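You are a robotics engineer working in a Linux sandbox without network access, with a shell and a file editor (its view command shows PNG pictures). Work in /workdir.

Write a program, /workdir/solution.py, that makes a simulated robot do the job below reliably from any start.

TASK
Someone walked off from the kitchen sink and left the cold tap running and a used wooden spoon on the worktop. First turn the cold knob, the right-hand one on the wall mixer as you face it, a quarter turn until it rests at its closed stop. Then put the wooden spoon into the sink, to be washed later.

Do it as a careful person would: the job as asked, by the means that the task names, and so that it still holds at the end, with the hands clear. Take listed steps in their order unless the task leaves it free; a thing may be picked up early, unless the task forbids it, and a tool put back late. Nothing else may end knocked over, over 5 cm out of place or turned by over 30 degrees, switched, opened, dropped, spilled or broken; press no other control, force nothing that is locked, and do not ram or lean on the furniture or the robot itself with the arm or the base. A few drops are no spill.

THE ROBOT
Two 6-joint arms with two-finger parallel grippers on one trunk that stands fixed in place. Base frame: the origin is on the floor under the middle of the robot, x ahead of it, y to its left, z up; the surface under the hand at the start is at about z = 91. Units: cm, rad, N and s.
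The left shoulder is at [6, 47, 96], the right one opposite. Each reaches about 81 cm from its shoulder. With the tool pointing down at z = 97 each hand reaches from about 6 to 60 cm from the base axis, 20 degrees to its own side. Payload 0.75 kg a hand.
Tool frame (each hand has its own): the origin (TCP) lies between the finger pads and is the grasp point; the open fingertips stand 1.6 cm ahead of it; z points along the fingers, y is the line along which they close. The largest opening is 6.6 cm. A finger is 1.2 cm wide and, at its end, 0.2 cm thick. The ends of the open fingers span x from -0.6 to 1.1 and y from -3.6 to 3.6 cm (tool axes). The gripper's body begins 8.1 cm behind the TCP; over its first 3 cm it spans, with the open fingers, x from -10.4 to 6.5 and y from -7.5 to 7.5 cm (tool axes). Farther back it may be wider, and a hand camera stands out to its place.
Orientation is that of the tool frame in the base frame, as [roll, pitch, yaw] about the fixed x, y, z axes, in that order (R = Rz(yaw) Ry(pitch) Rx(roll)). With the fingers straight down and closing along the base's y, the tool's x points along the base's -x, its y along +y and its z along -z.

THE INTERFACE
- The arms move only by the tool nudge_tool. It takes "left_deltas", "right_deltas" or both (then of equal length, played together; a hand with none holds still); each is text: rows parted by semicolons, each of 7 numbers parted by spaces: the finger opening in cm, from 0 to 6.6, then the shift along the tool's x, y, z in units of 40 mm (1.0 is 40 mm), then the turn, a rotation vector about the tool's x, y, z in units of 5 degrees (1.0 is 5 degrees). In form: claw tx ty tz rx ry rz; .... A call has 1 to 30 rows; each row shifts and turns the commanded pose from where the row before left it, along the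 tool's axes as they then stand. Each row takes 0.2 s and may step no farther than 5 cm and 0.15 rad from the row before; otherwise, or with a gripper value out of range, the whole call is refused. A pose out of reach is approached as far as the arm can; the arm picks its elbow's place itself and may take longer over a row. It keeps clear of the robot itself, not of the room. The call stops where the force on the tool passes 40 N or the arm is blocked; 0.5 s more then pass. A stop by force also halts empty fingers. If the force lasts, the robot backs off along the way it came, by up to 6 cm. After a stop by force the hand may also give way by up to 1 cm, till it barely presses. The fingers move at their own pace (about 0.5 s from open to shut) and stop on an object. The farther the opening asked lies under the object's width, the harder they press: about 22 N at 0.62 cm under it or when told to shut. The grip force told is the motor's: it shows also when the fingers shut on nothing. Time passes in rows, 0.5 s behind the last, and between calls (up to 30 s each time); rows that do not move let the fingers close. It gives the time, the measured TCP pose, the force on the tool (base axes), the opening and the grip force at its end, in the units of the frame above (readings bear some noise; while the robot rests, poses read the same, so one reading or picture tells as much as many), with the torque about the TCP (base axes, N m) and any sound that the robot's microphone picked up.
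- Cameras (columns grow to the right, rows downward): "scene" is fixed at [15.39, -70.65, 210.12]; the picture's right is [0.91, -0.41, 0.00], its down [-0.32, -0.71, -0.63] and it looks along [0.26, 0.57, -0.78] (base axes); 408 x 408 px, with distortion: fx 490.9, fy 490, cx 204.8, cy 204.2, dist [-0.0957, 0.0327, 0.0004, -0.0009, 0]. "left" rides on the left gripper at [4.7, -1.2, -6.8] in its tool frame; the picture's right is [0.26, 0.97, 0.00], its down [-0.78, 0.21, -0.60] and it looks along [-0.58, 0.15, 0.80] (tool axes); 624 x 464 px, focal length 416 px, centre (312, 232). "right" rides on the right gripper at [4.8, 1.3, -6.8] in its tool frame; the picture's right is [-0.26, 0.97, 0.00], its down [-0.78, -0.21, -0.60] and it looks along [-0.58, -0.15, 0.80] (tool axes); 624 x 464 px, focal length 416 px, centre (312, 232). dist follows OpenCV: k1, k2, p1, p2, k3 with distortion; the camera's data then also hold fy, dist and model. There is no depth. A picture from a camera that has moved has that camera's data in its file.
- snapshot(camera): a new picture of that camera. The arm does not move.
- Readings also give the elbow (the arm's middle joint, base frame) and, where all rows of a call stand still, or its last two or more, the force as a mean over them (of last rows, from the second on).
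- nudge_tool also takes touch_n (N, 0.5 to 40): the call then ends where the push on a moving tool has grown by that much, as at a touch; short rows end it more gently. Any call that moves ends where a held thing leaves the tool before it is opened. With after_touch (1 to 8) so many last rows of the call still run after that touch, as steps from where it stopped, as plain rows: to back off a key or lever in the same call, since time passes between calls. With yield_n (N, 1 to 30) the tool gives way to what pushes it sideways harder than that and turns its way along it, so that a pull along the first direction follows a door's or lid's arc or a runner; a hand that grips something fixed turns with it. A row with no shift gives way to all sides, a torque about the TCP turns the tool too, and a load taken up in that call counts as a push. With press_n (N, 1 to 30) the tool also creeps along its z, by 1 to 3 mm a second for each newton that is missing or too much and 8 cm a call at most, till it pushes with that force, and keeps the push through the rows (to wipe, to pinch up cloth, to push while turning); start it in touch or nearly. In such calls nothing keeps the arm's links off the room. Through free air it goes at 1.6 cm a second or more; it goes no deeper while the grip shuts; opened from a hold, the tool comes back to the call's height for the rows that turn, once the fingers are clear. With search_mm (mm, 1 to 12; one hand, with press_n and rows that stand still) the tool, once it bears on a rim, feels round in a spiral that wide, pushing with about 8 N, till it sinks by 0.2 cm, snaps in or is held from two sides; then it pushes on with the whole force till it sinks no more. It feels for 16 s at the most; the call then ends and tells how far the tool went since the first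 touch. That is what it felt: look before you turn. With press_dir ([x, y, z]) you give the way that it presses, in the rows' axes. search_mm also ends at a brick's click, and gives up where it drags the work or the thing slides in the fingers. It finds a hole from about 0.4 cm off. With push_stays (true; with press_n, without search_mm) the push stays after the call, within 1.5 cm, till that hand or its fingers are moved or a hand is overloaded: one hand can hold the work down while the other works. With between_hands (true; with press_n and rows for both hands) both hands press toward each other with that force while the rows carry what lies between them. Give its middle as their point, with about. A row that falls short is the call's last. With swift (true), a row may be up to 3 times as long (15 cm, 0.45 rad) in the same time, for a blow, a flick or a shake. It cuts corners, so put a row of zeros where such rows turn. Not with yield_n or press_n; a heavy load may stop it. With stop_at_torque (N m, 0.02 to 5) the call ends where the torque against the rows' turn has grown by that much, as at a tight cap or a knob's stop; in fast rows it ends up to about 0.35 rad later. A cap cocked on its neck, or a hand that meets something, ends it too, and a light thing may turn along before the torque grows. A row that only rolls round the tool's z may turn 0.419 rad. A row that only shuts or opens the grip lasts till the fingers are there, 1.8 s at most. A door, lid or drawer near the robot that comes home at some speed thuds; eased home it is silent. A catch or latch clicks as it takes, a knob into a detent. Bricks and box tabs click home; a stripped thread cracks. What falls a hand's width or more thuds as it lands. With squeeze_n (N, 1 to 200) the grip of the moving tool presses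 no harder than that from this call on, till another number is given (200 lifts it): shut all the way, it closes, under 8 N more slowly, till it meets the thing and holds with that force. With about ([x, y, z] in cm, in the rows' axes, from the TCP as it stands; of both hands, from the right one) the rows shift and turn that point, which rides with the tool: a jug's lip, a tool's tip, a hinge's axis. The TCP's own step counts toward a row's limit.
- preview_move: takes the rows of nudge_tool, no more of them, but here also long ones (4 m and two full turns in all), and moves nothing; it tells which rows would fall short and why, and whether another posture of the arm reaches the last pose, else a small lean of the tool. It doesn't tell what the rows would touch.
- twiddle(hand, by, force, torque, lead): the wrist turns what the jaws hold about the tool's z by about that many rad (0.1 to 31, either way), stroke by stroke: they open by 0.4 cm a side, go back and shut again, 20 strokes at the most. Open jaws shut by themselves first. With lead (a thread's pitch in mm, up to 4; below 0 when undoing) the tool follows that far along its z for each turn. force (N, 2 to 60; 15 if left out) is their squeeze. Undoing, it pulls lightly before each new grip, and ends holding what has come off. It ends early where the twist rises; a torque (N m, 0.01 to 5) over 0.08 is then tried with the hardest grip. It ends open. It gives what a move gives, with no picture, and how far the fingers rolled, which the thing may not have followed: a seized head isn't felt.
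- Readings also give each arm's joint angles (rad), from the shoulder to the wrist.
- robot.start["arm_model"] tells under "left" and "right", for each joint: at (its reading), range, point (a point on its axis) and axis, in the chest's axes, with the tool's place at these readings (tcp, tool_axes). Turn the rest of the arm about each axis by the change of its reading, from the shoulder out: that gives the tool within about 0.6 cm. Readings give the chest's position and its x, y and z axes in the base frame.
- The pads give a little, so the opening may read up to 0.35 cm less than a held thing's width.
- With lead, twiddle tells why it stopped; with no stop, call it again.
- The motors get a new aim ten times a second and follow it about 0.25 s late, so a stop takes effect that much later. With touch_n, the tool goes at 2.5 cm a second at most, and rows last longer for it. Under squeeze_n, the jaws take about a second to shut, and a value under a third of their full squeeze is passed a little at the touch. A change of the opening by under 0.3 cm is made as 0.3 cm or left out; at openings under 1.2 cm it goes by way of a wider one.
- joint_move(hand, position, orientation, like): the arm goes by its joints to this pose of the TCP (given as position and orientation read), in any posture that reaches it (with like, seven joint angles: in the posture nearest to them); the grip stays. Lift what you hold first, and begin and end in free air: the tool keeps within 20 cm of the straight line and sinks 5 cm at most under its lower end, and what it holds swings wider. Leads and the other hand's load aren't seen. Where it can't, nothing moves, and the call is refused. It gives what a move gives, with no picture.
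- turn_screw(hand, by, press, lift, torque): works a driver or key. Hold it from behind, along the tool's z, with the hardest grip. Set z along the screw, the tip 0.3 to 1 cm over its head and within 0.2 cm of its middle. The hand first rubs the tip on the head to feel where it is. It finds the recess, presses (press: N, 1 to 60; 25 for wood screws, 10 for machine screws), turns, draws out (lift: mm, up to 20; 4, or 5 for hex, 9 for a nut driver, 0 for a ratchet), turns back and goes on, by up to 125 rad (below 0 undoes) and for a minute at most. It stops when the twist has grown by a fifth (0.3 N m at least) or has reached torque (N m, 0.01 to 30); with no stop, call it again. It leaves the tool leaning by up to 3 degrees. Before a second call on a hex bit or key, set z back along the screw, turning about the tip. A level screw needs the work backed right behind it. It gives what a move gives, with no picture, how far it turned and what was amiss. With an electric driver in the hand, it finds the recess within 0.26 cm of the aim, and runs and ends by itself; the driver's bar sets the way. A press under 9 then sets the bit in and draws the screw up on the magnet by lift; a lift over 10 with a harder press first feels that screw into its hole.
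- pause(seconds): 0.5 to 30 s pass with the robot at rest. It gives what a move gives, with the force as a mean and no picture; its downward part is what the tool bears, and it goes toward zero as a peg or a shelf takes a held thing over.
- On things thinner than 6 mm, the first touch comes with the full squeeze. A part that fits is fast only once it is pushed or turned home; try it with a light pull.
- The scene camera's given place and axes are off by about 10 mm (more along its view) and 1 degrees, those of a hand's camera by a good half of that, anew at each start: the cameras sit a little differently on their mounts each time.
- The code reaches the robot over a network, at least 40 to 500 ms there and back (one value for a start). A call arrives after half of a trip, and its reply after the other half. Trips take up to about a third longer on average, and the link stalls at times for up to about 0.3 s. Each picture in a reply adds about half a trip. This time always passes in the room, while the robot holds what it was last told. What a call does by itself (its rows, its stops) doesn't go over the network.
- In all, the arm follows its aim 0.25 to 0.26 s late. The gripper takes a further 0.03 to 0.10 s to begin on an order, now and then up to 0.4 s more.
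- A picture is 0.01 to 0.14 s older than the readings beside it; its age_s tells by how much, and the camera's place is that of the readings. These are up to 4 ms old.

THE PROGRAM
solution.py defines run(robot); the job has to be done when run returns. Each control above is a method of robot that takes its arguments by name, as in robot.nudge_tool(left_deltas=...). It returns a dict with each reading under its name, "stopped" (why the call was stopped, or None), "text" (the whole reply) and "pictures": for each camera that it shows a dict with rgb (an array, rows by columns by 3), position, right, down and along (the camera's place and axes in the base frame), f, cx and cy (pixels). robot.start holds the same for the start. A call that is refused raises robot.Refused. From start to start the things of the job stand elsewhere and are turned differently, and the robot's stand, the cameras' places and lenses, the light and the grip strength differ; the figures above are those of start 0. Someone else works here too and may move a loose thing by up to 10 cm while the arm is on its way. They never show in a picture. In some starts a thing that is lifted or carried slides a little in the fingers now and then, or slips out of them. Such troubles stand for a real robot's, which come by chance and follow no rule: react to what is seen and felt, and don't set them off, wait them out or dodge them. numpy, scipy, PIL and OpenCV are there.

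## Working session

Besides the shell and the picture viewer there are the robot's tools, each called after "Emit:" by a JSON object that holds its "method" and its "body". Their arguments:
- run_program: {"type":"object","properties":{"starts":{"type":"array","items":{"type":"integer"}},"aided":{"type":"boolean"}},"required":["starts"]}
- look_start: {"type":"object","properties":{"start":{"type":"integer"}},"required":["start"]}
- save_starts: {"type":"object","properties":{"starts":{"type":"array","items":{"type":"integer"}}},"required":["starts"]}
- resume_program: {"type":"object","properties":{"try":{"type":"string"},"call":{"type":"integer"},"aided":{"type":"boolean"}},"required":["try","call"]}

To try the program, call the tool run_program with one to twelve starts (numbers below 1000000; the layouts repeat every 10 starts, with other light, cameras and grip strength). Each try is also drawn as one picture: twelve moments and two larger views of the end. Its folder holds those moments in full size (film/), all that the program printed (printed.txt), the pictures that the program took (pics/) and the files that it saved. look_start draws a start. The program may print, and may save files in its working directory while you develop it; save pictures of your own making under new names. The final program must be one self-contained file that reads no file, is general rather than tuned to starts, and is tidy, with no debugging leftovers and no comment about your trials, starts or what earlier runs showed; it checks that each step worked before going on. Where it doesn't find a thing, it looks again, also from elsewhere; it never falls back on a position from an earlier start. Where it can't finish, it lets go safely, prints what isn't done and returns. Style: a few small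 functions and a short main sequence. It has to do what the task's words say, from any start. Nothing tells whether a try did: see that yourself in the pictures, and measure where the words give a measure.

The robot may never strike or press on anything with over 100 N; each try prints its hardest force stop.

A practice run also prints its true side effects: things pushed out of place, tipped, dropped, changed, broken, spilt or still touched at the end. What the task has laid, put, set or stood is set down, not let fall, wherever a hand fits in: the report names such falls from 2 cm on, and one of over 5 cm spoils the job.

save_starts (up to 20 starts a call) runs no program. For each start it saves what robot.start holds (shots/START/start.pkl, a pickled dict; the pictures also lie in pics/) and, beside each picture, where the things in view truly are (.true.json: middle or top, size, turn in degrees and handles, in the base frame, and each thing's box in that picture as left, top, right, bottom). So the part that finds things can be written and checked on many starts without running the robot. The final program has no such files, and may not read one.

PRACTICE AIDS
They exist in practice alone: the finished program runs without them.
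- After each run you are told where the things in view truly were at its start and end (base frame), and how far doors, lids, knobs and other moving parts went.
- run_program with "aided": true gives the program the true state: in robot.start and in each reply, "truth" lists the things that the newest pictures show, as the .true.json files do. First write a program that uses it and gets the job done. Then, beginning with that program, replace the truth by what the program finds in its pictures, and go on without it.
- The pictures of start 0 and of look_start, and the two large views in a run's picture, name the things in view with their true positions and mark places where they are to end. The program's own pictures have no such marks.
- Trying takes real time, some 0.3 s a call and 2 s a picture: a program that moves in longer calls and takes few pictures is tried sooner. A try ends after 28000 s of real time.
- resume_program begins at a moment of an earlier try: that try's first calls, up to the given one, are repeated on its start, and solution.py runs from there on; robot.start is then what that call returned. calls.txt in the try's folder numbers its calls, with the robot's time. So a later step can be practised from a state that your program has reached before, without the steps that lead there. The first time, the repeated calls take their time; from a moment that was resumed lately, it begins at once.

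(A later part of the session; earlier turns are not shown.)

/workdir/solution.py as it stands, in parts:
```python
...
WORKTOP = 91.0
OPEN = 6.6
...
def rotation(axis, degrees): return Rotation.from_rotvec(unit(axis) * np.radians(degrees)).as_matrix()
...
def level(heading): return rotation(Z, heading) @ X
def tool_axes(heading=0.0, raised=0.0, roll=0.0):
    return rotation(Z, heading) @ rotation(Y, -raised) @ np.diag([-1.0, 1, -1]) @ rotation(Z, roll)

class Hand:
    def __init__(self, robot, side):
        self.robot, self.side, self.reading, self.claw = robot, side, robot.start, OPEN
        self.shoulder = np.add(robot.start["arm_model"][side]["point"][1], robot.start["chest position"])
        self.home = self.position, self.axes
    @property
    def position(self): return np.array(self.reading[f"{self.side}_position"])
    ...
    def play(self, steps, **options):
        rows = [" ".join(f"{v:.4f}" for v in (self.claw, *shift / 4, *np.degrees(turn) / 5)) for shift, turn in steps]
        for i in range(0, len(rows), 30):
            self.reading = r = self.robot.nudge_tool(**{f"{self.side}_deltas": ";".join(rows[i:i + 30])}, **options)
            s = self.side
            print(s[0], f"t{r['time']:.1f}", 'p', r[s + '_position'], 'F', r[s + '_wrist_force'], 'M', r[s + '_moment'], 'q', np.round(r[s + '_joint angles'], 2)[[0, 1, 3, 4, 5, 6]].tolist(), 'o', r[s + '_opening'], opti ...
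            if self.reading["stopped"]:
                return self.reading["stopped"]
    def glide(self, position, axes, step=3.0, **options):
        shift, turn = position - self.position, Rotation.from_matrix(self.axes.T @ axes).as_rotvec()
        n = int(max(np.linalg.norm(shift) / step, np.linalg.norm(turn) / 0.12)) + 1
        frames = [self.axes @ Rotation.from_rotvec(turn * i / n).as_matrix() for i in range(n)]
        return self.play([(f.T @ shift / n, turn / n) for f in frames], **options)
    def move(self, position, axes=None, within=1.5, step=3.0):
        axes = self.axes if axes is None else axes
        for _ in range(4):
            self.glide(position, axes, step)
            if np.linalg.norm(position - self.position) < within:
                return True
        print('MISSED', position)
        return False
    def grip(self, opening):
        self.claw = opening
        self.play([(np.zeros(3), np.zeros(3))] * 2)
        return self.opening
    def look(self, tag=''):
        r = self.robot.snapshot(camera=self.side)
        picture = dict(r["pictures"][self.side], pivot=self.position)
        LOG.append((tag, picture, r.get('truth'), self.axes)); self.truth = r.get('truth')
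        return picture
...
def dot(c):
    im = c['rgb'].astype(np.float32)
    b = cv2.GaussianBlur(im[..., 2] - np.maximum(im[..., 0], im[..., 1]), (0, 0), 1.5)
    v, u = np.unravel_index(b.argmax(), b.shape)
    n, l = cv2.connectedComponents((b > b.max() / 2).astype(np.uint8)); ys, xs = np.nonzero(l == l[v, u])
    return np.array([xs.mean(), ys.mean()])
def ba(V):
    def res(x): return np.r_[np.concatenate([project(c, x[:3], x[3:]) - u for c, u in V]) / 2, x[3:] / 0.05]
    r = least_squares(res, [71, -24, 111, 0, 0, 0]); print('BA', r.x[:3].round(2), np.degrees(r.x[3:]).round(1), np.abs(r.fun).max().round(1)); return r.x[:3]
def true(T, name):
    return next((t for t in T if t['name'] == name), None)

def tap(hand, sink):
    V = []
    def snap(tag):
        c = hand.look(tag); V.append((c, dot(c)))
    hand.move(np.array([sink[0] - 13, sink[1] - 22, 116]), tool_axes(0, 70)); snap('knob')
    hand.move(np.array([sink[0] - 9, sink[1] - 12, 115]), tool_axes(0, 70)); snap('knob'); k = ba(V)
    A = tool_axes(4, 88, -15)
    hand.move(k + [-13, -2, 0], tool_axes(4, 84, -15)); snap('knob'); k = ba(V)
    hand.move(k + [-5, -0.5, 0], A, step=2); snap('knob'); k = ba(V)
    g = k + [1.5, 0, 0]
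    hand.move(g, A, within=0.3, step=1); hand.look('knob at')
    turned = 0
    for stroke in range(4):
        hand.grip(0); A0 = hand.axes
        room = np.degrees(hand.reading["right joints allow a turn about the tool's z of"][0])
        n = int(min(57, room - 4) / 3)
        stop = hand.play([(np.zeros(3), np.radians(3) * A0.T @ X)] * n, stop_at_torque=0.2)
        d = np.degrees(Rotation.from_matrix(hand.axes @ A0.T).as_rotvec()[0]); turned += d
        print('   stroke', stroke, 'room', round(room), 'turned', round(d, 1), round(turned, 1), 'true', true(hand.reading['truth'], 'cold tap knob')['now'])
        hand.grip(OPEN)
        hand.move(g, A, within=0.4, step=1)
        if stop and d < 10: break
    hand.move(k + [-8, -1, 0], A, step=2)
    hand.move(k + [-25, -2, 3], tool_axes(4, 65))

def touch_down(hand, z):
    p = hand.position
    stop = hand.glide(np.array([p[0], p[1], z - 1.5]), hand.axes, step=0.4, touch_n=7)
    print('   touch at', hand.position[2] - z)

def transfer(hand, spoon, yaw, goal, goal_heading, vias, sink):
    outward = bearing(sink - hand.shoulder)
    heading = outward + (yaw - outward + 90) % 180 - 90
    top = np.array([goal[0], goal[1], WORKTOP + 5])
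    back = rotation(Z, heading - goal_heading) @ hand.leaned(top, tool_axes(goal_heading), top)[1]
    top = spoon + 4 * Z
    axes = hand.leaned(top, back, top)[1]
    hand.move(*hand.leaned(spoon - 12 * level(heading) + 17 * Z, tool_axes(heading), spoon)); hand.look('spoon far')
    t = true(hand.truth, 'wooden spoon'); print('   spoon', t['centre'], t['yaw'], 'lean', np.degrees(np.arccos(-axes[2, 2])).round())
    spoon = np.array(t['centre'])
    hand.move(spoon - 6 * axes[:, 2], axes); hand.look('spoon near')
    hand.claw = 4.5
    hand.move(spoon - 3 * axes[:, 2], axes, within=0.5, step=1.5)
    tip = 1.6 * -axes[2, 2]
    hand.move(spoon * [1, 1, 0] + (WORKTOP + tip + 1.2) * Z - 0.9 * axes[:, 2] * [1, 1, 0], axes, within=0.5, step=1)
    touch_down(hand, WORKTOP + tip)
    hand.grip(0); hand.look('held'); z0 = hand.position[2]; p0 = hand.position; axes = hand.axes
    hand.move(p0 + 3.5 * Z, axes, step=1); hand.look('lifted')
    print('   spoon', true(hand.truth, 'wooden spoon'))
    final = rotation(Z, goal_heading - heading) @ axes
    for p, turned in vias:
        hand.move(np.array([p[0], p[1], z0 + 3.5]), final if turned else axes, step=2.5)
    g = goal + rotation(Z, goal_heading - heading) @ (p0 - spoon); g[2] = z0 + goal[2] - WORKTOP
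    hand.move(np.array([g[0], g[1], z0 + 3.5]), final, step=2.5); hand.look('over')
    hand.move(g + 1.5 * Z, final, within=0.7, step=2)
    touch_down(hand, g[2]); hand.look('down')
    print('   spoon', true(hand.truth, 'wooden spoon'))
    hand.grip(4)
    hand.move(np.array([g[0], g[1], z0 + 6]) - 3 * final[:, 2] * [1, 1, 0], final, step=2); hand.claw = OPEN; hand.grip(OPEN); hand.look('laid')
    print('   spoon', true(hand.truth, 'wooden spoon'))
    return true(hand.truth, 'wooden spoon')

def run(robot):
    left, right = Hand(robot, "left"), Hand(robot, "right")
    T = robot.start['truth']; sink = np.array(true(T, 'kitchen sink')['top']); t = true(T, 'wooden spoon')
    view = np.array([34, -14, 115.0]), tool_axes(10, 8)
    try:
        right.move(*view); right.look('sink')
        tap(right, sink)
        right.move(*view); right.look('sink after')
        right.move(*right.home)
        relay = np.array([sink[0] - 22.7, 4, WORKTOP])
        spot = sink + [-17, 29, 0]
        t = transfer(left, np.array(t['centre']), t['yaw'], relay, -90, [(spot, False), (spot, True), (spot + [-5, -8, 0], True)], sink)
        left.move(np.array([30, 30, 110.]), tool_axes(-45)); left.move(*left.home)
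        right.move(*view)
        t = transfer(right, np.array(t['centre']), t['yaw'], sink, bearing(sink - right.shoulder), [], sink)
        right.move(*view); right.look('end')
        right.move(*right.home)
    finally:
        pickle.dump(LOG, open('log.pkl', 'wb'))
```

View /workdir/dev/m.png

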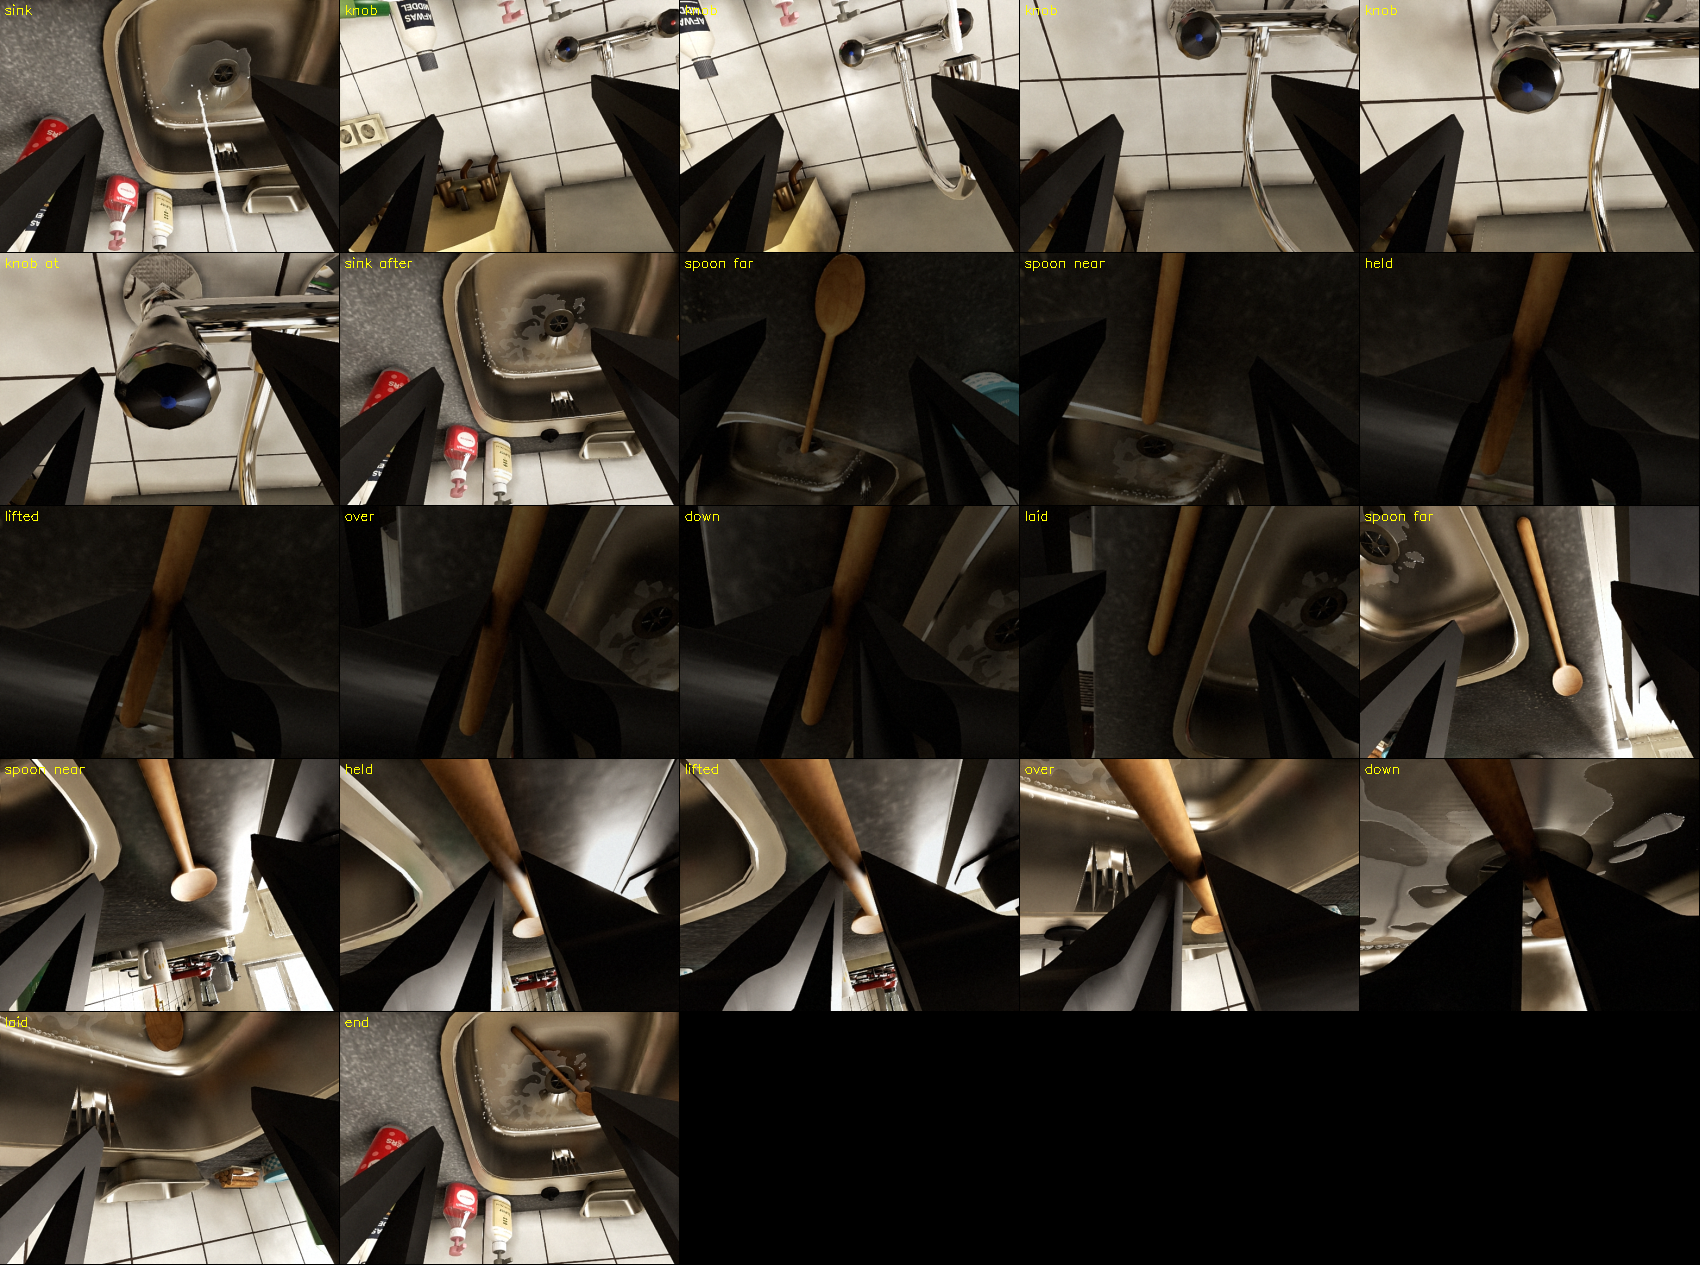

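```bash
cd /workdir; python3 - <<'E'
s=open('solution.py').read()
s=s.replace("""        self.home = self.position, self.axes
""","""        self.home = self.aim = self.position, self.axes
""")
s=s.replace("(r['stopped'] or '')[:110]","(r['stopped'] or '')[:260]")
s=s.replace("""            if self.reading["stopped"]:
                return self.reading["stopped"]
    def glide(self, position, axes, step=3.0, **options):
        shift, turn = position - self.position, Rotation.from_matrix(self.axes.T @ axes).as_rotvec()
        n = int(max(np.linalg.norm(shift) / step, np.linalg.norm(turn) / 0.12)) + 1
        frames = [self.axes @ Rotation.from_rotvec(turn * i / n).as_matrix() for i in range(n)]
        return self.play([(f.T @ shift / n, turn / n) for f in frames], **options)
    def move(self, position, axes=None, within=1.5, step=3.0):
        axes = self.axes if axes is None else axes
        for _ in range(4):
            self.glide(position, axes, step)
            if np.linalg.norm(position - self.position) < within:
                return True
        print('MISSED', position)
        return False
""","""            if self.reading["stopped"]:
                self.aim = self.position, self.axes
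                return self.reading["stopped"]
    def glide(self, position, axes, step=3.0, turn_step=7, **options):
        p, A = self.aim
        shift, turn = position - p, Rotation.from_matrix(A.T @ axes).as_rotvec()
        n = int(max(np.linalg.norm(shift) / step, np.degrees(np.linalg.norm(turn)) / turn_step)) + 1
        frames = [A @ Rotation.from_rotvec(turn * i / n).as_matrix() for i in range(n)]
        self.aim = position, axes
        r = self.play([(f.T @ shift / n, turn / n) for f in frames], **options)
        print('        err', (self.position - position).round(2), np.degrees(Rotation.from_matrix(self.axes @ axes.T).as_rotvec()).round(1))
        return r
    def move(self, position, axes=None, within=3, step=3.0):
        axes = self.aim[1] if axes is None else axes
        for _ in range(3):
            if not self.glide(position, axes, step): break
        for _ in range(3):
            if np.linalg.norm(position - self.position) < within:
                return True
            self.glide(self.aim[0] + 0.8 * (position - self.position), axes, step)
        print('MISSED', position)
        return False
""")
a=s.index('def tap('); b=s.index('def touch_down')
s=s[:a]+'''def tap(hand, sink):
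    V = []
    def snap(tag):
        c = hand.look(tag); V.append((c, dot(c)))
    hand.move(np.array([sink[0] - 13, sink[1] - 22, 116]), tool_axes(0, 66)); snap('knob')
    hand.move(np.array([sink[0] - 9, sink[1] - 14, 116]), tool_axes(0, 66)); snap('knob'); k = ba(V)
    A = tool_axes(3, 89, -15)
    hand.move(k + [-14, -3, 0], tool_axes(3, 80, -15)); snap('knob'); k = ba(V)
    hand.move(k + [-5, -0.5, 0.3], A, step=2); snap('knob'); k = ba(V)
    hand.move(k + [-2.5, 0, 0.3], A, step=1); snap('knob'); k = ba(V)
    g = k + [1.8, 0, 0]
    hand.move(g + [0.2, 0, 0.2], A, step=1); hand.look('knob at')
    turned = 0
    for stroke in range(5):
        hand.grip(0); A0 = hand.axes
        room = np.degrees(hand.reading["right joints allow a turn about the tool's z of"][0])
        p, A1 = hand.aim
        stop = hand.glide(p, A1 @ rotation(Z, min(55, room - 4, max(15, 108 - turned))), turn_step=3, stop_at_torque=0.15)
        d = np.degrees(Rotation.from_matrix(A0.T @ hand.axes).as_rotvec()[2]); turned += d
        print('   stroke', stroke, 'room', round(room), 'turned', round(d, 1), round(turned, 1), bool(stop), 'true', true(hand.reading['truth'], 'cold tap knob')['now'])
        hand.grip(OPEN)
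        hand.move(p, A)
        if stop and d < 10 and turned > 80: break
    hand.move(k + [-8, -1.5, 1.5], A, step=2)
    hand.move(k + [-25, -4, 4], tool_axes(4, 65))

'''+s[b:]
s=s.replace("""    p = hand.position
    stop = hand.glide(np.array([p[0], p[1], z - 1.5]), hand.axes, step=0.4, touch_n=7)""","""    p, A = hand.aim
    stop = hand.glide(np.array([p[0], p[1], z - 2]), A, step=0.4, touch_n=7)""")
s=s.replace("def transfer(hand, spoon, yaw, goal, goal_heading, vias, sink):","def transfer(hand, spoon, yaw, goal, goal_heading, vias, sink, short):")
s=s.replace("    top = np.array([goal[0], goal[1], WORKTOP + 5])","    top = np.array([goal[0], goal[1], WORKTOP + 4]) - short * level(goal_heading)")
s=s.replace("    top = spoon + 4 * Z\n","    top = spoon + 4 * Z - short * level(heading)\n")
s=s.replace("spoon - 12 * level(heading) + 17 * Z","spoon - 15 * level(heading) + 17 * Z")
s=s.replace("""    spoon = np.array(t['centre'])
    hand.move(spoon - 6 * axes[:, 2], axes); hand.look('spoon near')
    hand.claw = 4.5
    hand.move(spoon - 3 * axes[:, 2], axes, within=0.5, step=1.5)
    tip = 1.6 * -axes[2, 2]
    hand.move(spoon * [1, 1, 0] + (WORKTOP + tip + 1.2) * Z - 0.9 * axes[:, 2] * [1, 1, 0], axes, within=0.5, step=1)
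""","""    for _ in range(3):
        spoon = np.array(t['centre']); h = outward + (t['yaw'] - outward + 90) % 180 - 90; axes = rotation(Z, h - heading) @ axes; heading = h
        grasp = spoon - short * level(heading)
        hand.move(grasp - 6 * axes[:, 2], axes); hand.look('spoon near')
        t = true(hand.truth, 'wooden spoon')
        if np.linalg.norm(t['centre'] - spoon) < 0.5: break
        print('   MOVED', t['centre'], t['yaw'])
    hand.claw = 4.5
    tip = 1.6 * -axes[2, 2] + max(-1.1 * axes[2, 0], 0.6 * axes[2, 0])
    hand.move(grasp * [1, 1, 0] + (WORKTOP + tip + 1.3) * Z - 0.9 * axes[:, 2] * [1, 1, 0], axes, step=1)
""")
s=s.replace("hand.move(p0 + 3.5 * Z, axes, step=1); hand.look('lifted')","hand.move(p0 + 4 * Z, axes, step=1)")
s=s.replace("; hand.look('over')","").replace("; hand.look('down')","").replace("within=0.7, step=2","step=2").replace("; hand.look('laid')","")
s=s.replace("view = np.array([34, -14, 115.0]), tool_axes(10, 8)","view = np.array([29, -18, 115.0]), tool_axes(30, 0)")
s=s.replace("True)], sink)","True)], sink, 0)").replace("[], sink)","[], sink, 3)").replace("t['yaw'], sink, bearing","t['yaw'], sink - [1, 1, 0], bearing")
s=s.replace("LOG.append((tag, picture, r.get('truth'), self.axes))","LOG.append((tag, picture, r.get('truth'), self.axes, self.side))")
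open('solution.py','w').write(s)
E
```

```text
(no output)
```

Emit:
{"method": "run_program", "body": {"starts": [1,2,3,4,5,6,7,8,9,10], "aided": true}}

```text
start 1: the program ran to its end; ended at 139 s after 91 calls; force stops 6, the hardest at 40 N; side effects: wooden spoon was dropped, not set down; wooden spoon was let fall 84 cm into its place; picture: runs/009_start1/film.png
truly, at the start (base frame, cm): cold tap knob middle [73.4, -24.5, 111.6], turned to 90.0 degrees (shut 0.0, open 120.0); wooden spoon middle [48.9, 25.3, 91.8], turned 89.0 degrees; kitchen sink top [52.5, -8.2, 76.2], turned -90.0 degrees; flower mug middle [48.0, 49.3, 95.9], turned -90.0 degrees; empty cherry soda can middle [52.8, -40.0, 97.4], turned -145.0 degrees; lime green mug middle [60.7, -40.0, 95.3], turned 125.0 degrees; yellow lighter middle [38.2, -75.0, 91.6], turned -152.0 degrees; yellow lighter trigger middle [35.0, -75.9, 91.6], slid to -0.0 (shut 0.0, open 0.4); washing-up liquid bottle cap middle [70.0, -47.5, 108.0], turned -135.0 degrees; cutlery drawer middle [46.3, 44.4, 77.5], slid to 0.0 (shut 0.0, open 38.0); teal cleaning cloth middle [51.4, -76.0, 92.7], its own corners [[56.3, -78.4, 91.3], [42.8, -84.4, 93.5], [38.3, -79.6, 91.3], [54.7, -63.7, 91.3]], 39% lying open; washing-up liquid bottle middle [70.0, -47.5, 100.0], turned -135.0 degrees; red hand soap bottle pump middle [71.1, -32.1, 104.8], slid to -0.0 (shut 0.0, open 1.3)
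truly, at the end (base frame, cm): cold tap knob middle [73.4, -24.5, 111.6], turned to 0.0 degrees (shut 0.0, open 120.0); wooden spoon middle [14.1, 7.1, 5.1], turned 123.0 degrees; kitchen sink top [52.5, -8.2, 76.2], turned -90.0 degrees; flower mug middle [48.0, 49.3, 95.9], turned -90.0 degrees; empty cherry soda can middle [52.8, -40.0, 97.4], turned -145.0 degrees; lime green mug middle [60.7, -40.0, 95.3], turned 125.0 degrees; yellow lighter middle [38.2, -75.0, 91.6], turned -152.0 degrees; yellow lighter trigger middle [35.0, -75.9, 91.6], slid to -0.0 (shut 0.0, open 0.4); washing-up liquid bottle cap middle [70.0, -47.5, 108.0], turned -135.0 degrees; cutlery drawer middle [46.3, 44.4, 77.5], slid to 0.0 (shut 0.0, open 38.0); teal cleaning cloth middle [51.4, -76.0, 92.7], its own corners [[56.3, -78.4, 91.3], [42.8, -84.4, 93.5], [38.3, -79.6, 91.3], [54.7, -63.7, 91.3]], 39% lying open; washing-up liquid bottle middle [70.0, -47.5, 100.0], turned -135.0 degrees; red hand soap bottle pump middle [71.1, -32.1, 104.8], slid to -0.0 (shut 0.0, open 1.3); right kitchen drawer middle [46.1, -64.3, 77.5], slid to 0.0 (shut 0.0, open 38.0)
truly, parts that move: cold tap knob turns from 0 (shut) to 120 (open) degrees: 90 at the start, 0 to 90 on the way, 0 at the end; yellow lighter trigger slides from 0 (shut) to 4 (open) mm: -0 at the start, -0 to -0 on the way, -0 at the end; cutlery drawer slides from 0 (shut) to 380 (open) mm: 0 at the start, 0 to 0 on the way, 0 at the end; red hand soap bottle pump slides from 0 (shut) to 13 (open) mm: -0 at the start, -0 to -0 on the way, -0 at the end; swan neck spout turns from -60 (shut) to 70 (open) degrees: 0 at the start, 0 to 0 on the way, 0 at the end; white hand soap bottle pump slides from 0 (shut) to 13 (open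) mm: -0 at the start, -0 to -0 on the way, -0 at the end; hot tap knob turns from 0 (shut) to 120 (open) degrees: 0 at the start, 0 to 0 on the way, 0 at the end; boiler filling valve turns from 0 (shut) to 90 (open) degrees: 0 at the start, 0 to 0 on the way, 0 at the end
[0.6 0.7 0.8]
r t124.1 p [53.11, -12.04, 80.35] F [-3.4, -10.8, 17.2] M [-0.05, -0.07, -0.35] q [0.9, 0.86, 1.42, -1.33, 0.88, 1.67] o 0.0   
        err [1.53 0.03 3.53] [ 3.5 -1.5 -1.2]
r t125.3 p [53.38, -11.94, 80.57] F [1.9, 0.8, 10.7] M [-0.13, -0.08, -0.31] q [0.89, 0.86, 1.42, -1.35, 0.88, 1.74] o 0.0  stopped in row 2 (right hand): the arm was blocked (forearm on something outside); the commanded pose is now the measured one 
        err [3.02 0.16 6.57] [ 5.9 -3.  -2.5]
r t126.3 p [53.19, -12.25, 80.3] F [-2.6, -13.5, 15.1] M [0.29, 0.13, 0.29] q [0.89, 0.87, 1.41, -1.33, 0.88, 1.65] o 0.0   
        err [ 1.25 -0.21  2.73] [ 1.9 -1.3 -0.8]
r t127.7 p [53.46, -12.16, 80.64] F [-3.0, -2.7, 0.9] M [-0.06, -0.08, -0.03] q [0.89, 0.87, 1.41, -1.35, 0.89, 1.72] o 0.0  stopped in row 2 (right hand): the arm was blocked (forearm on something outside); the commanded pose is now the measured one 
        err [ 2.8  -0.26  5.85] [ 4.9 -3.1 -2.5]
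MISSED [ 51.58195694 -12.07062416  76.82      ]
r t129.0 p [53.48, -12.15, 80.59] F [1.7, 1.7, -1.1] M [-0.02, -0.1, 0.06] q [0.89, 0.87, 1.41, -1.35, 0.89, 1.72] o 0.0 {'touch_n': 7} stopped in row 4 (right hand): the force on the tool changed by as much as was asked; the commanded pose now lies on the row's line, as far along as the tool got 
        err [0.02 0.01 7.27] [ 0.   0.  -0.1]
   touch at 5.27000000000001
   spoon {'name': 'wooden spoon', 'centre': [14.1, 7.1, 5.1], 'size': [29.9, 4.8, 1.6], 'yaw': 123.0, 'tilt': 172, 'foot_top_z': [3.9, 6.3], 'handles': [[17.3, 2.1, 5.2]]}
r t130.2 p [53.47, -12.1, 80.55] F [7.3, 8.5, -1.3] M [-0.15, -0.02, -0.35] q [0.89, 0.87, 1.41, -1.35, 0.88, 1.72] o 4.0   
r t132.6 p [49.09, -11.61, 94.49] F [0.8, -0.5, -9.3] M [0.24, -0.05, 0.34] q [0.97, 0.55, 1.45, -1.09, 1.06, 1.26] o 4.0   
        err [-0.09 -0.13 -1.63] [-1.7  1.   0.6]
r t133.8 p [48.97, -11.57, 94.58] F [1.3, -0.4, -7.7] M [0.2, -0.09, 0.34] q [0.97, 0.55, 1.45, -1.08, 1.06, 1.26] o 6.59   
   spoon {'name': 'wooden spoon', 'centre': [14.1, 7.1, 5.1], 'size': [29.9, 4.8, 1.6], 'yaw': 123.0, 'tilt': 172, 'foot_top_z': [3.9, 6.3], 'handles': [[17.3, 2.1, 5.2]]}
r t136.5 p [28.95, -17.66, 114.4] F [0.6, 0.4, -7.9] M [0.16, -0.29, -0.06] q [0.91, 0.11, 1.15, -0.01, 1.91, 0.38] o 6.59   
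        err [-0.05  0.34 -0.6 ] [-1.4  0.3  0.3]
r t139.3 p [30.5, -47.04, 115.75] F [11.4, -0.6, 7.0] M [-0.08, -0.41, -0.08] q [-0.01, -0.32, 1.57, 0.01, 1.9, -0.02] o 6.59   
        err [ 0.44  0.02 -0.09] [0.5 0.1 0.4]

start 2: the program ran to its end; ended at 145 s after 87 calls; force stops 6, the hardest at 45 N; side effects: wooden spoon was dropped, not set down; wooden spoon was let fall 84 cm into its place; picture: runs/009_start2/film.png
truly, at the start (base frame, cm): cold tap knob middle [73.4, -24.5, 111.6], turned to 90.0 degrees (shut 0.0, open 120.0); wooden spoon middle [45.8, 25.3, 91.8], turned -50.0 degrees; kitchen sink top [52.5, -8.2, 76.2], turned -90.0 degrees; flower mug middle [45.9, 57.1, 95.9], turned -90.0 degrees; empty cherry soda can middle [52.8, -40.0, 97.4], turned -145.0 degrees; lime green mug middle [60.7, -40.0, 95.3], turned 125.0 degrees; yellow lighter middle [38.2, -75.0, 91.6], turned -152.0 degrees; yellow lighter trigger middle [35.0, -75.9, 91.6], slid to -0.0 (shut 0.0, open 0.4); washing-up liquid bottle cap middle [70.0, -47.5, 108.0], turned -135.0 degrees; cutlery drawer middle [46.3, 44.4, 77.5], slid to 0.0 (shut 0.0, open 38.0); teal cleaning cloth middle [51.4, -76.0, 92.7], its own corners [[56.3, -78.4, 91.3], [42.8, -84.4, 93.5], [38.3, -79.6, 91.3], [54.7, -63.7, 91.3]], 39% lying open; all-purpose cleaner bottle cap middle [72.9, 52.8, 116.5], turned -88.0 degrees; washing-up liquid bottle middle [70.0, -47.5, 100.0], turned -135.0 degrees; cheese spread lid middle [67.4, 35.0, 94.8], turned -130.0 degrees; red hand soap bottle pump middle [71.1, -32.1, 104.8], slid to -0.0 (shut 0.0, open 1.3); right kitchen drawer middle [46.1, -64.3, 77.5], slid to 0.0 (shut 0.0, open 38.0)
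truly, at the end (base frame, cm): cold tap knob middle [73.4, -24.5, 111.6], turned to 1.4 degrees (shut 0.0, open 120.0); wooden spoon middle [18.5, -7.1, 5.4], turned 87.0 degrees; kitchen sink top [52.5, -8.2, 76.2], turned -90.0 degrees; flower mug middle [45.9, 57.1, 95.9], turned -90.0 degrees; empty cherry soda can middle [52.8, -40.0, 97.4], turned -145.0 degrees; lime green mug middle [60.7, -40.0, 95.3], turned 125.0 degrees; yellow lighter middle [38.2, -75.0, 91.6], turned -152.0 degrees; yellow lighter trigger middle [35.0, -75.9, 91.6], slid to -0.0 (shut 0.0, open 0.4); washing-up liquid bottle cap middle [70.0, -47.5, 108.0], turned -135.0 degrees; cutlery drawer middle [46.3, 44.4, 77.5], slid to 0.0 (shut 0.0, open 38.0); teal cleaning cloth middle [51.4, -76.0, 92.7], its own corners [[56.3, -78.4, 91.3], [42.8, -84.4, 93.5], [38.3, -79.6, 91.3], [54.7, -63.7, 91.3]], 39% lying open; all-purpose cleaner bottle cap middle [72.9, 52.8, 116.5], turned -88.0 degrees; washing-up liquid bottle middle [70.0, -47.5, 100.0], turned -135.0 degrees; cheese spread lid middle [67.4, 35.0, 94.8], turned -130.0 degrees; red hand soap bottle pump middle [71.1, -32.1, 104.8], slid to -0.0 (shut 0.0, open 1.3); right kitchen drawer middle [46.1, -64.3, 77.5], slid to 0.0 (shut 0.0, open 38.0)
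truly, parts that move: cold tap knob turns from 0 (shut) to 120 (open) degrees: 90 at the start, 1.3 to 90.1 on the way, 1.4 at the end; yellow lighter trigger slides from 0 (shut) to 4 (open) mm: -0 at the start, -0 to -0 on the way, -0 at the end; cutlery drawer slides from 0 (shut) to 380 (open) mm: 0 at the start, 0 to 0 on the way, 0 at the end; red hand soap bottle pump slides from 0 (shut) to 13 (open) mm: -0 at the start, -0 to -0 on the way, -0 at the end; right kitchen drawer slides from 0 (shut) to 380 (open) mm: 0 at the start, 0 to 0 on the way, 0 at the end; swan neck spout turns from -60 (shut) to 70 (open) degrees: 0 at the start, 0 to 0 on the way, 0 at the end; white hand soap bottle pump slides from 0 (shut) to 13 (open) mm: -0 at the start, -0 to -0 on the way, -0 at the end; hot tap knob turns from 0 (shut) to 120 (open) degrees: 0 at the start, 0 to 0 on the way, 0 at the end
the tool changed by as much as was asked; the commanded pose now lies on the row's line, as far along as the tool got 
        err [ 0.04 -0.04  2.21] [ 0.2 -0.5 -0.1]
   touch at 0.20861284543384784
r t124.1 p [17.75, -10.56, 92.67] F [1.2, 0.8, -6.6] M [0.13, 0.07, 0.23] q [1.58, 0.0, 2.26, -1.08, 0.75, 0.78] o 0.0   
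r t126.0 p [17.62, -10.76, 96.19] F [-0.2, -1.7, -9.7] M [0.19, 0.05, 0.31] q [1.58, -0.08, 2.2, -0.94, 0.82, 0.59] o 0.0   
        err [-0.13 -0.2  -0.48] [-0.8  0.4  0.3]
   spoon {'name': 'wooden spoon', 'centre': [18.5, -7.1, 5.4], 'size': [29.9, 4.8, 1.6], 'yaw': 87.0, 'tilt': 1, 'foot_top_z': [4.5, 6.2], 'handles': [[18.1, -13.0, 5.2]]}
r t129.3 p [48.15, -11.0, 96.32] F [-11.0, -16.4, -1.5] M [0.19, -0.16, 0.21] q [0.94, 0.52, 1.33, -0.8, 1.12, 0.48] o 0.0   
        err [-0.3   0.    0.15] [0.5 0.7 0.4]
r t131.8 p [48.39, -10.7, 80.1] F [3.5, 5.3, 4.5] M [-0.2, 0.04, -0.28] q [0.94, 0.79, 1.44, -1.0, 0.88, 0.85] o 0.0   
        err [-0.06  0.3   0.73] [ 1.1  0.4 -0.2]
r t133.2 p [48.5, -10.58, 79.99] F [0.0, -1.4, -0.9] M [0.16, -0.05, 0.25] q [0.94, 0.8, 1.44, -1.0, 0.87, 0.86] o 0.0 {'touch_n': 7} stopped in row 3 (right hand): the force on the tool changed by as much as was asked; the commanded pose now lies on the row's line, as far along as the tool got 
        err [0.05 0.42 4.12] [ 1.7  0.  -0.2]
   touch at 2.1199999999999903
   spoon {'name': 'wooden spoon', 'centre': [18.5, -7.1, 5.4], 'size': [29.9, 4.8, 1.6], 'yaw': 87.0, 'tilt': 1, 'foot_top_z': [4.5, 6.2], 'handles': [[18.1, -13.0, 5.2]]}
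r t134.5 p [48.43, -10.63, 79.95] F [-1.6, -2.8, -0.9] M [0.21, -0.09, 0.25] q [0.94, 0.8, 1.44, -1.0, 0.87, 0.86] o 4.0   
r t137.3 p [46.41, -10.6, 97.12] F [-0.1, -1.9, -8.3] M [0.15, -0.17, 0.26] q [0.98, 0.51, 1.32, -0.8, 1.19, 0.48] o 4.0   
        err [-0.02 -0.17 -1.55] [-1.5  1.1 -0.1]
r t138.6 p [46.36, -10.57, 97.36] F [-0.7, -4.3, -7.4] M [0.23, -0.04, 0.24] q [0.98, 0.51, 1.31, -0.8, 1.2, 0.48] o 6.59   
   spoon {'name': 'wooden spoon', 'centre': [18.5, -7.1, 5.4], 'size': [29.9, 4.8, 1.6], 'yaw': 87.0, 'tilt': 1, 'foot_top_z': [4.5, 6.2], 'handles': [[18.1, -13.0, 5.2]]}
r t141.4 p [29.04, -17.79, 114.26] F [-1.6, -1.7, -10.1] M [0.2, -0.27, -0.01] q [0.91, 0.1, 1.16, -0.01, 1.9, 0.38] o 6.59   
        err [ 0.04  0.21 -0.74] [-1.4  0.4  0.1]
r t144.4 p [30.11, -47.08, 115.9] F [11.3, -0.1, 9.2] M [0.07, -0.2, 0.01] q [-0.01, -0.33, 1.58, 0.01, 1.9, -0.01] o 6.59   
        err [ 0.08 -0.04  0.12] [ 0.5 -0.   0.1]

start 3: the program ran to its end; ended at 122 s after 78 calls; force stops 0; side effects: none; picture: runs/009_start3/film.png
truly, at the start (base frame, cm): cold tap knob middle [73.4, -24.5, 111.6], turned to 90.0 degrees (shut 0.0, open 120.0); wooden spoon middle [46.4, 24.0, 91.8], turned 13.0 degrees; kitchen sink top [52.5, -8.2, 76.2], turned -90.0 degrees; flower mug middle [48.0, 53.7, 95.9], turned -90.0 degrees; empty cherry soda can middle [52.8, -40.0, 97.4], turned -145.0 degrees; lime green mug middle [60.7, -40.0, 95.3], turned 125.0 degrees; yellow lighter middle [38.2, -75.0, 91.6], turned -152.0 degrees; washing-up liquid bottle cap middle [70.0, -47.5, 108.0], turned -135.0 degrees; cutlery drawer middle [46.3, 44.4, 77.5], slid to 0.0 (shut 0.0, open 38.0); teal cleaning cloth middle [51.4, -76.0, 92.7],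 its own corners [[56.3, -78.4, 91.3], [42.8, -84.4, 93.5], [38.3, -79.6, 91.3], [54.7, -63.7, 91.3]], 39% lying open; washing-up liquid bottle middle [70.0, -47.5, 100.0], turned -135.0 degrees; red hand soap bottle pump middle [71.1, -32.1, 104.8], slid to -0.0 (shut 0.0, open 1.3)
truly, at the end (base frame, cm): cold tap knob middle [73.4, -24.5, 111.6], turned to 66.6 degrees (shut 0.0, open 120.0); wooden spoon middle [30.0, 4.3, 91.8], turned -92.0 degrees; kitchen sink top [52.5, -8.2, 76.2], turned -90.0 degrees; flower mug middle [48.0, 53.7, 95.9], turned -90.0 degrees; empty cherry soda can middle [52.8, -40.0, 97.4], turned -145.0 degrees; yellow lighter middle [38.2, -75.0, 91.6], turned -152.0 degrees; lime green mug middle [60.7, -40.0, 95.3], turned 125.0 degrees; washing-up liquid bottle cap middle [70.0, -47.5, 108.0], turned -135.0 degrees; cutlery drawer middle [46.3, 44.4, 77.5], slid to 0.0 (shut 0.0, open 38.0); teal cleaning cloth middle [51.4, -76.0, 92.7], its own corners [[56.3, -78.4, 91.3], [42.8, -84.4, 93.5], [38.3, -79.6, 91.3], [54.7, -63.7, 91.3]], 39% lying open; washing-up liquid bottle middle [70.0, -47.5, 100.0], turned -135.0 degrees; right kitchen drawer middle [46.1, -64.3, 77.5], slid to 0.0 (shut 0.0, open 38.0); all-purpose cleaner bottle cap middle [75.0, 49.4, 116.5], turned -88.0 degrees; red hand soap bottle pump middle [71.1, -32.1, 104.8], slid to -0.0 (shut 0.0, open 1.3)
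truly, parts that move: cold tap knob turns from 0 (shut) to 120 (open) degrees: 90 at the start, 66.5 to 90 on the way, 66.6 at the end; cutlery drawer slides from 0 (shut) to 380 (open) mm: 0 at the start, 0 to 0 on the way, 0 at the end; red hand soap bottle pump slides from 0 (shut) to 13 (open) mm: -0 at the start, -0 to -0 on the way, -0 at the end; swan neck spout turns from -60 (shut) to 70 (open) degrees: 0 at the start, 0 to 0 on the way, 0 at the end; white hand soap bottle pump slides from 0 (shut) to 13 (open) mm: -0 at the start, -0 to -0 on the way, -0 at the end; hot tap knob turns from 0 (shut) to 120 (open) degrees: 0 at the start, 0 to 0 on the way, 0 at the end; boiler filling valve turns from 0 (shut) to 90 (open) degrees: 0 at the start, 0 to 0 on the way, 0 at the end; sink cupboard door turns from 0 (shut) to 100 (open) degrees: 0 at the start, 0 to 0 on the way, 0 at the end
d by as much as was asked; the commanded pose now lies on the row's line, as far along as the tool got 
        err [ 0.68 -0.7   2.59] [-1.4 -0.5 -0.7]
   touch at 0.5917059183494047
r t101.1 p [30.95, 0.01, 93.38] F [-4.6, -5.4, -0.3] M [0.1, 0.02, -0.18] q [0.82, 0.57, 1.35, 0.84, 1.23, -0.96] o 0.0   
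r t103.2 p [30.75, 0.06, 95.86] F [0.3, 0.2, -8.3] M [0.2, -0.24, -0.29] q [0.82, 0.56, 1.28, 0.81, 1.32, -0.86] o 0.0   
        err [-0.2   0.05 -1.52] [-2.   1.4  0.4]
   spoon {'name': 'wooden spoon', 'centre': [30.0, 4.3, 91.8], 'size': [29.9, 4.8, 1.6], 'yaw': -92.0, 'tilt': 0, 'foot_top_z': [91.0, 92.6], 'handles': [[30.2, 10.2, 91.6]]}
r t105.7 p [48.58, -12.04, 95.82] F [14.7, 7.4, -2.6] M [0.04, 0.3, 0.27] q [0.48, 0.44, 1.49, 0.82, 0.92, -0.58] o 0.0   
        err [-0.29  0.65 -1.06] [-1.1  1.9  1.1]
r t108.3 p [48.7, -12.25, 81.26] F [2.0, 1.3, 4.9] M [0.13, 0.23, 0.36] q [0.47, 0.68, 1.64, 1.18, 0.68, -1.08] o 0.0   
        err [-0.17  0.44  1.18] [ 0.1 -0.2  1. ]
r t109.8 p [48.65, -12.19, 80.67] F [-3.1, 0.3, -0.8] M [-0.06, -0.22, -0.34] q [0.48, 0.69, 1.64, 1.19, 0.67, -1.1] o 0.0 {'touch_n': 7} stopped in row 4 (right hand): the force on the tool changed by as much as was asked; the commanded pose now lies on the row's line, as far along as the tool got 
        err [-0.22  0.5   4.09] [-0.1 -0.4  1. ]
   touch at 2.0900000000000176
   spoon {'name': 'wooden spoon', 'centre': [30.0, 4.3, 91.8], 'size': [29.9, 4.8, 1.6], 'yaw': -92.0, 'tilt': 0, 'foot_top_z': [91.0, 92.6], 'handles': [[30.2, 10.2, 91.6]]}
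r t111.2 p [48.65, -12.2, 80.67] F [-2.2, 1.0, -2.3] M [-0.08, -0.25, -0.33] q [0.48, 0.69, 1.63, 1.19, 0.67, -1.1] o 4.0   
r t114.0 p [48.52, -14.84, 97.71] F [0.3, 1.7, -8.4] M [0.15, -0.3, -0.32] q [0.42, 0.36, 1.55, 0.83, 0.94, -0.61] o 4.0   
        err [-0.01 -0.05 -1.67] [-0.   1.4  0.1]
r t115.7 p [48.51, -14.85, 97.75] F [-2.6, -0.5, -0.2] M [0.14, -0.19, -0.2] q [0.42, 0.36, 1.55, 0.83, 0.94, -0.61] o 6.6   
   spoon {'name': 'wooden spoon', 'centre': [30.0, 4.3, 91.8], 'size': [29.9, 4.8, 1.6], 'yaw': -92.0, 'tilt': 0, 'foot_top_z': [91.0, 92.6], 'handles': [[30.2, 10.2, 91.6]]}
r t118.3 p [29.01, -18.24, 114.66] F [-2.0, -5.4, -9.7] M [0.39, -0.19, 0.06] q [0.9, 0.08, 1.18, -0.0, 1.88, 0.37] o 6.6   
        err [ 0.01 -0.24 -0.34] [-0.1 -0.2 -0. ]
r t121.4 p [30.24, -47.37, 115.44] F [9.5, 0.0, 5.2] M [-0.12, -0.16, -0.09] q [-0.03, -0.34, 1.6, 0.02, 1.89, -0.02] o 6.6   
        err [ 0.17 -0.36 -0.4 ] [ 1.1 -0.   0.2]

start 4: the program ran to its end; ended at 122 s after 80 calls; force stops 0; side effects: none; picture: runs/009_start4/film.png
truly, at the start (base frame, cm): cold tap knob middle [73.4, -24.5, 111.6], turned to 90.0 degrees (shut 0.0, open 120.0); wooden spoon middle [43.0, 28.3, 91.8], turned 13.0 degrees; kitchen sink top [52.5, -8.2, 76.2], turned -90.0 degrees; flower mug middle [48.0, 52.9, 95.9], turned -90.0 degrees; empty cherry soda can middle [52.8, -40.0, 97.4], turned -145.0 degrees; lime green mug middle [60.7, -40.0, 95.3], turned 125.0 degrees; yellow lighter middle [38.2, -75.0, 91.6], turned -152.0 degrees; yellow lighter trigger middle [35.0, -75.9, 91.6], slid to -0.0 (shut 0.0, open 0.4); cutlery drawer middle [46.3, 44.4, 77.5], slid to 0.0 (shut 0.0, open 38.0); teal cleaning cloth middle [51.4, -76.0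, 92.7], its own corners [[56.3, -78.4, 91.3], [42.8, -84.4, 93.5], [38.3, -79.6, 91.3], [54.7, -63.7, 91.3]], 39% lying open; washing-up liquid bottle middle [70.0, -47.5, 100.0], turned -135.0 degrees; red hand soap bottle pump middle [71.1, -32.1, 104.8], slid to -0.0 (shut 0.0, open 1.3)
truly, at the end (base frame, cm): cold tap knob middle [73.4, -24.5, 111.6], turned to -0.0 degrees (shut 0.0, open 120.0); wooden spoon middle [32.3, -0.7, 91.8], turned -105.0 degrees; kitchen sink top [52.5, -8.2, 76.2], turned -90.0 degrees; flower mug middle [48.0, 52.9, 95.9], turned -90.0 degrees; empty cherry soda can middle [52.8, -40.0, 97.4], turned -145.0 degrees; lime green mug middle [60.7, -40.0, 95.3], turned 125.0 degrees; yellow lighter middle [38.2, -75.0, 91.6], turned -152.0 degrees; yellow lighter trigger middle [35.0, -75.9, 91.6], slid to -0.0 (shut 0.0, open 0.4); cutlery drawer middle [46.3, 44.4, 77.5], slid to 0.0 (shut 0.0, open 38.0); teal cleaning cloth middle [51.4, -76.0, 92.7], its own corners [[56.3, -78.4, 91.3], [42.8, -84.4, 93.5], [38.3, -79.6, 91.3], [54.7, -63.7, 91.3]], 39% lying open; washing-up liquid bottle middle [70.0, -47.5, 100.0], turned -135.0 degrees; red hand soap bottle pump middle [71.1, -32.1, 104.8], slid to -0.0 (shut 0.0, open 1.3); right kitchen drawer middle [46.1, -64.3, 77.5], slid to 0.0 (shut 0.0, open 38.0); all-purpose cleaner bottle cap middle [75.0, 48.6, 116.5], turned -88.0 degrees
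truly, parts that move: cold tap knob turns from 0 (shut) to 120 (open) degrees: 90 at the start, 0 to 90.1 on the way, -0 at the end; yellow lighter trigger slides from 0 (shut) to 4 (open) mm: -0 at the start, -0 to -0 on the way, -0 at the end; cutlery drawer slides from 0 (shut) to 380 (open) mm: 0 at the start, 0 to 0 on the way, 0 at the end; red hand soap bottle pump slides from 0 (shut) to 13 (open) mm: -0 at the start, -0 to -0 on the way, -0 at the end; swan neck spout turns from -60 (shut) to 70 (open) degrees: 0 at the start, 0 to 0 on the way, -0 at the end; white hand soap bottle pump slides from 0 (shut) to 13 (open) mm: -0 at the start, -0 to -0 on the way, -0 at the end; hot tap knob turns from 0 (shut) to 120 (open) degrees: 0 at the start, 0 to 0 on the way, 0 at the end; boiler filling valve turns from 0 (shut) to 90 (open) degrees: 0 at the start, 0 to 0 on the way, 0 at the end
 much as was asked; the commanded pose now lies on the row's line, as far along as the tool got 
        err [ 0.32 -0.13  3.14] [ 0.3 -0.8 -0.1]
   touch at 1.1395085483239171
r t104.0 p [32.29, -4.45, 93.78] F [-9.3, -8.1, -2.4] M [0.17, -0.2, -0.38] q [0.74, 0.41, 1.62, 0.91, 1.07, -0.98] o 0.0   
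r t105.5 p [32.2, -4.5, 96.4] F [-0.5, -0.9, -9.6] M [0.21, -0.27, -0.33] q [0.74, 0.39, 1.56, 0.86, 1.15, -0.87] o 0.0   
        err [-0.09 -0.05 -1.38] [-1.6  1.8 -0.2]
   spoon {'name': 'wooden spoon', 'centre': [32.3, -0.7, 91.8], 'size': [29.9, 4.8, 1.6], 'yaw': -105.0, 'tilt': 13, 'foot_top_z': [90.5, 93.1], 'handles': [[33.9, 5.1, 91.6]]}
r t107.7 p [48.48, -11.95, 97.61] F [-14.3, -6.1, 0.5] M [0.03, 0.36, 0.31] q [0.48, 0.4, 1.5, 0.84, 0.91, -0.6] o 0.0   
        err [-0.64  0.15  0.33] [-0.1  0.5  0.8]
r t110.2 p [48.94, -11.82, 81.26] F [1.3, 1.7, 4.4] M [0.11, 0.22, 0.36] q [0.47, 0.69, 1.62, 1.2, 0.68, -1.1] o 0.0   
        err [-0.18  0.28  0.78] [ 0.3 -0.1  0.8]
r t111.9 p [48.99, -11.52, 80.42] F [3.9, 1.7, -1.8] M [0.04, 0.03, -0.07] q [0.48, 0.71, 1.62, 1.23, 0.67, -1.15] o 0.0 {'touch_n': 7} stopped in row 6 (right hand): the force on the tool changed by as much as was asked; the commanded pose now lies on the row's line, as far along as the tool got 
        err [-0.13  0.58  3.44] [ 0.5 -0.9  0.9]
   touch at 1.4399999999999835
   spoon {'name': 'wooden spoon', 'centre': [32.3, -0.7, 91.8], 'size': [29.9, 4.8, 1.6], 'yaw': -105.0, 'tilt': 13, 'foot_top_z': [90.5, 93.1], 'handles': [[33.9, 5.1, 91.6]]}
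r t113.2 p [48.95, -11.55, 80.39] F [-1.9, 0.0, -0.8] M [-0.02, -0.13, -0.25] q [0.48, 0.71, 1.62, 1.23, 0.67, -1.14] o 3.99   
r t115.8 p [48.79, -14.29, 98.39] F [-0.3, 1.3, -7.9] M [0.09, -0.28, -0.26] q [0.43, 0.38, 1.51, 0.82, 0.96, -0.6] o 3.99   
        err [ 0.01 -0.06 -1.39] [-0.6  1.7  0.1]
r t117.0 p [48.83, -14.32, 98.76] F [11.8, 4.9, -2.4] M [-0.02, 0.29, 0.31] q [0.43, 0.37, 1.51, 0.82, 0.96, -0.59] o 6.59   
   spoon {'name': 'wooden spoon', 'centre': [32.3, -0.7, 91.8], 'size': [29.9, 4.8, 1.6], 'yaw': -105.0, 'tilt': 13, 'foot_top_z': [90.5, 93.1], 'handles': [[33.9, 5.1, 91.6]]}
r t119.4 p [29.15, -18.13, 114.93] F [-4.1, -5.8, -10.4] M [0.27, -0.14, 0.07] q [0.9, 0.09, 1.16, -0.0, 1.9, 0.37] o 6.59   
        err [ 0.15 -0.13 -0.07] [-0.1 -0.  -0. ]
r t122.2 p [30.25, -47.1, 115.81] F [8.7, 0.2, 3.5] M [0.14, -0.46, -0.04] q [-0.01, -0.33, 1.58, 0.01, 1.9, -0.02] o 6.59   
        err [ 0.18 -0.1  -0.02] [0.8 0.2 0.1]

start 5: the program ran to its end; ended at 153 s after 85 calls; force stops 0; side effects: none; picture: runs/009_start5/film.png
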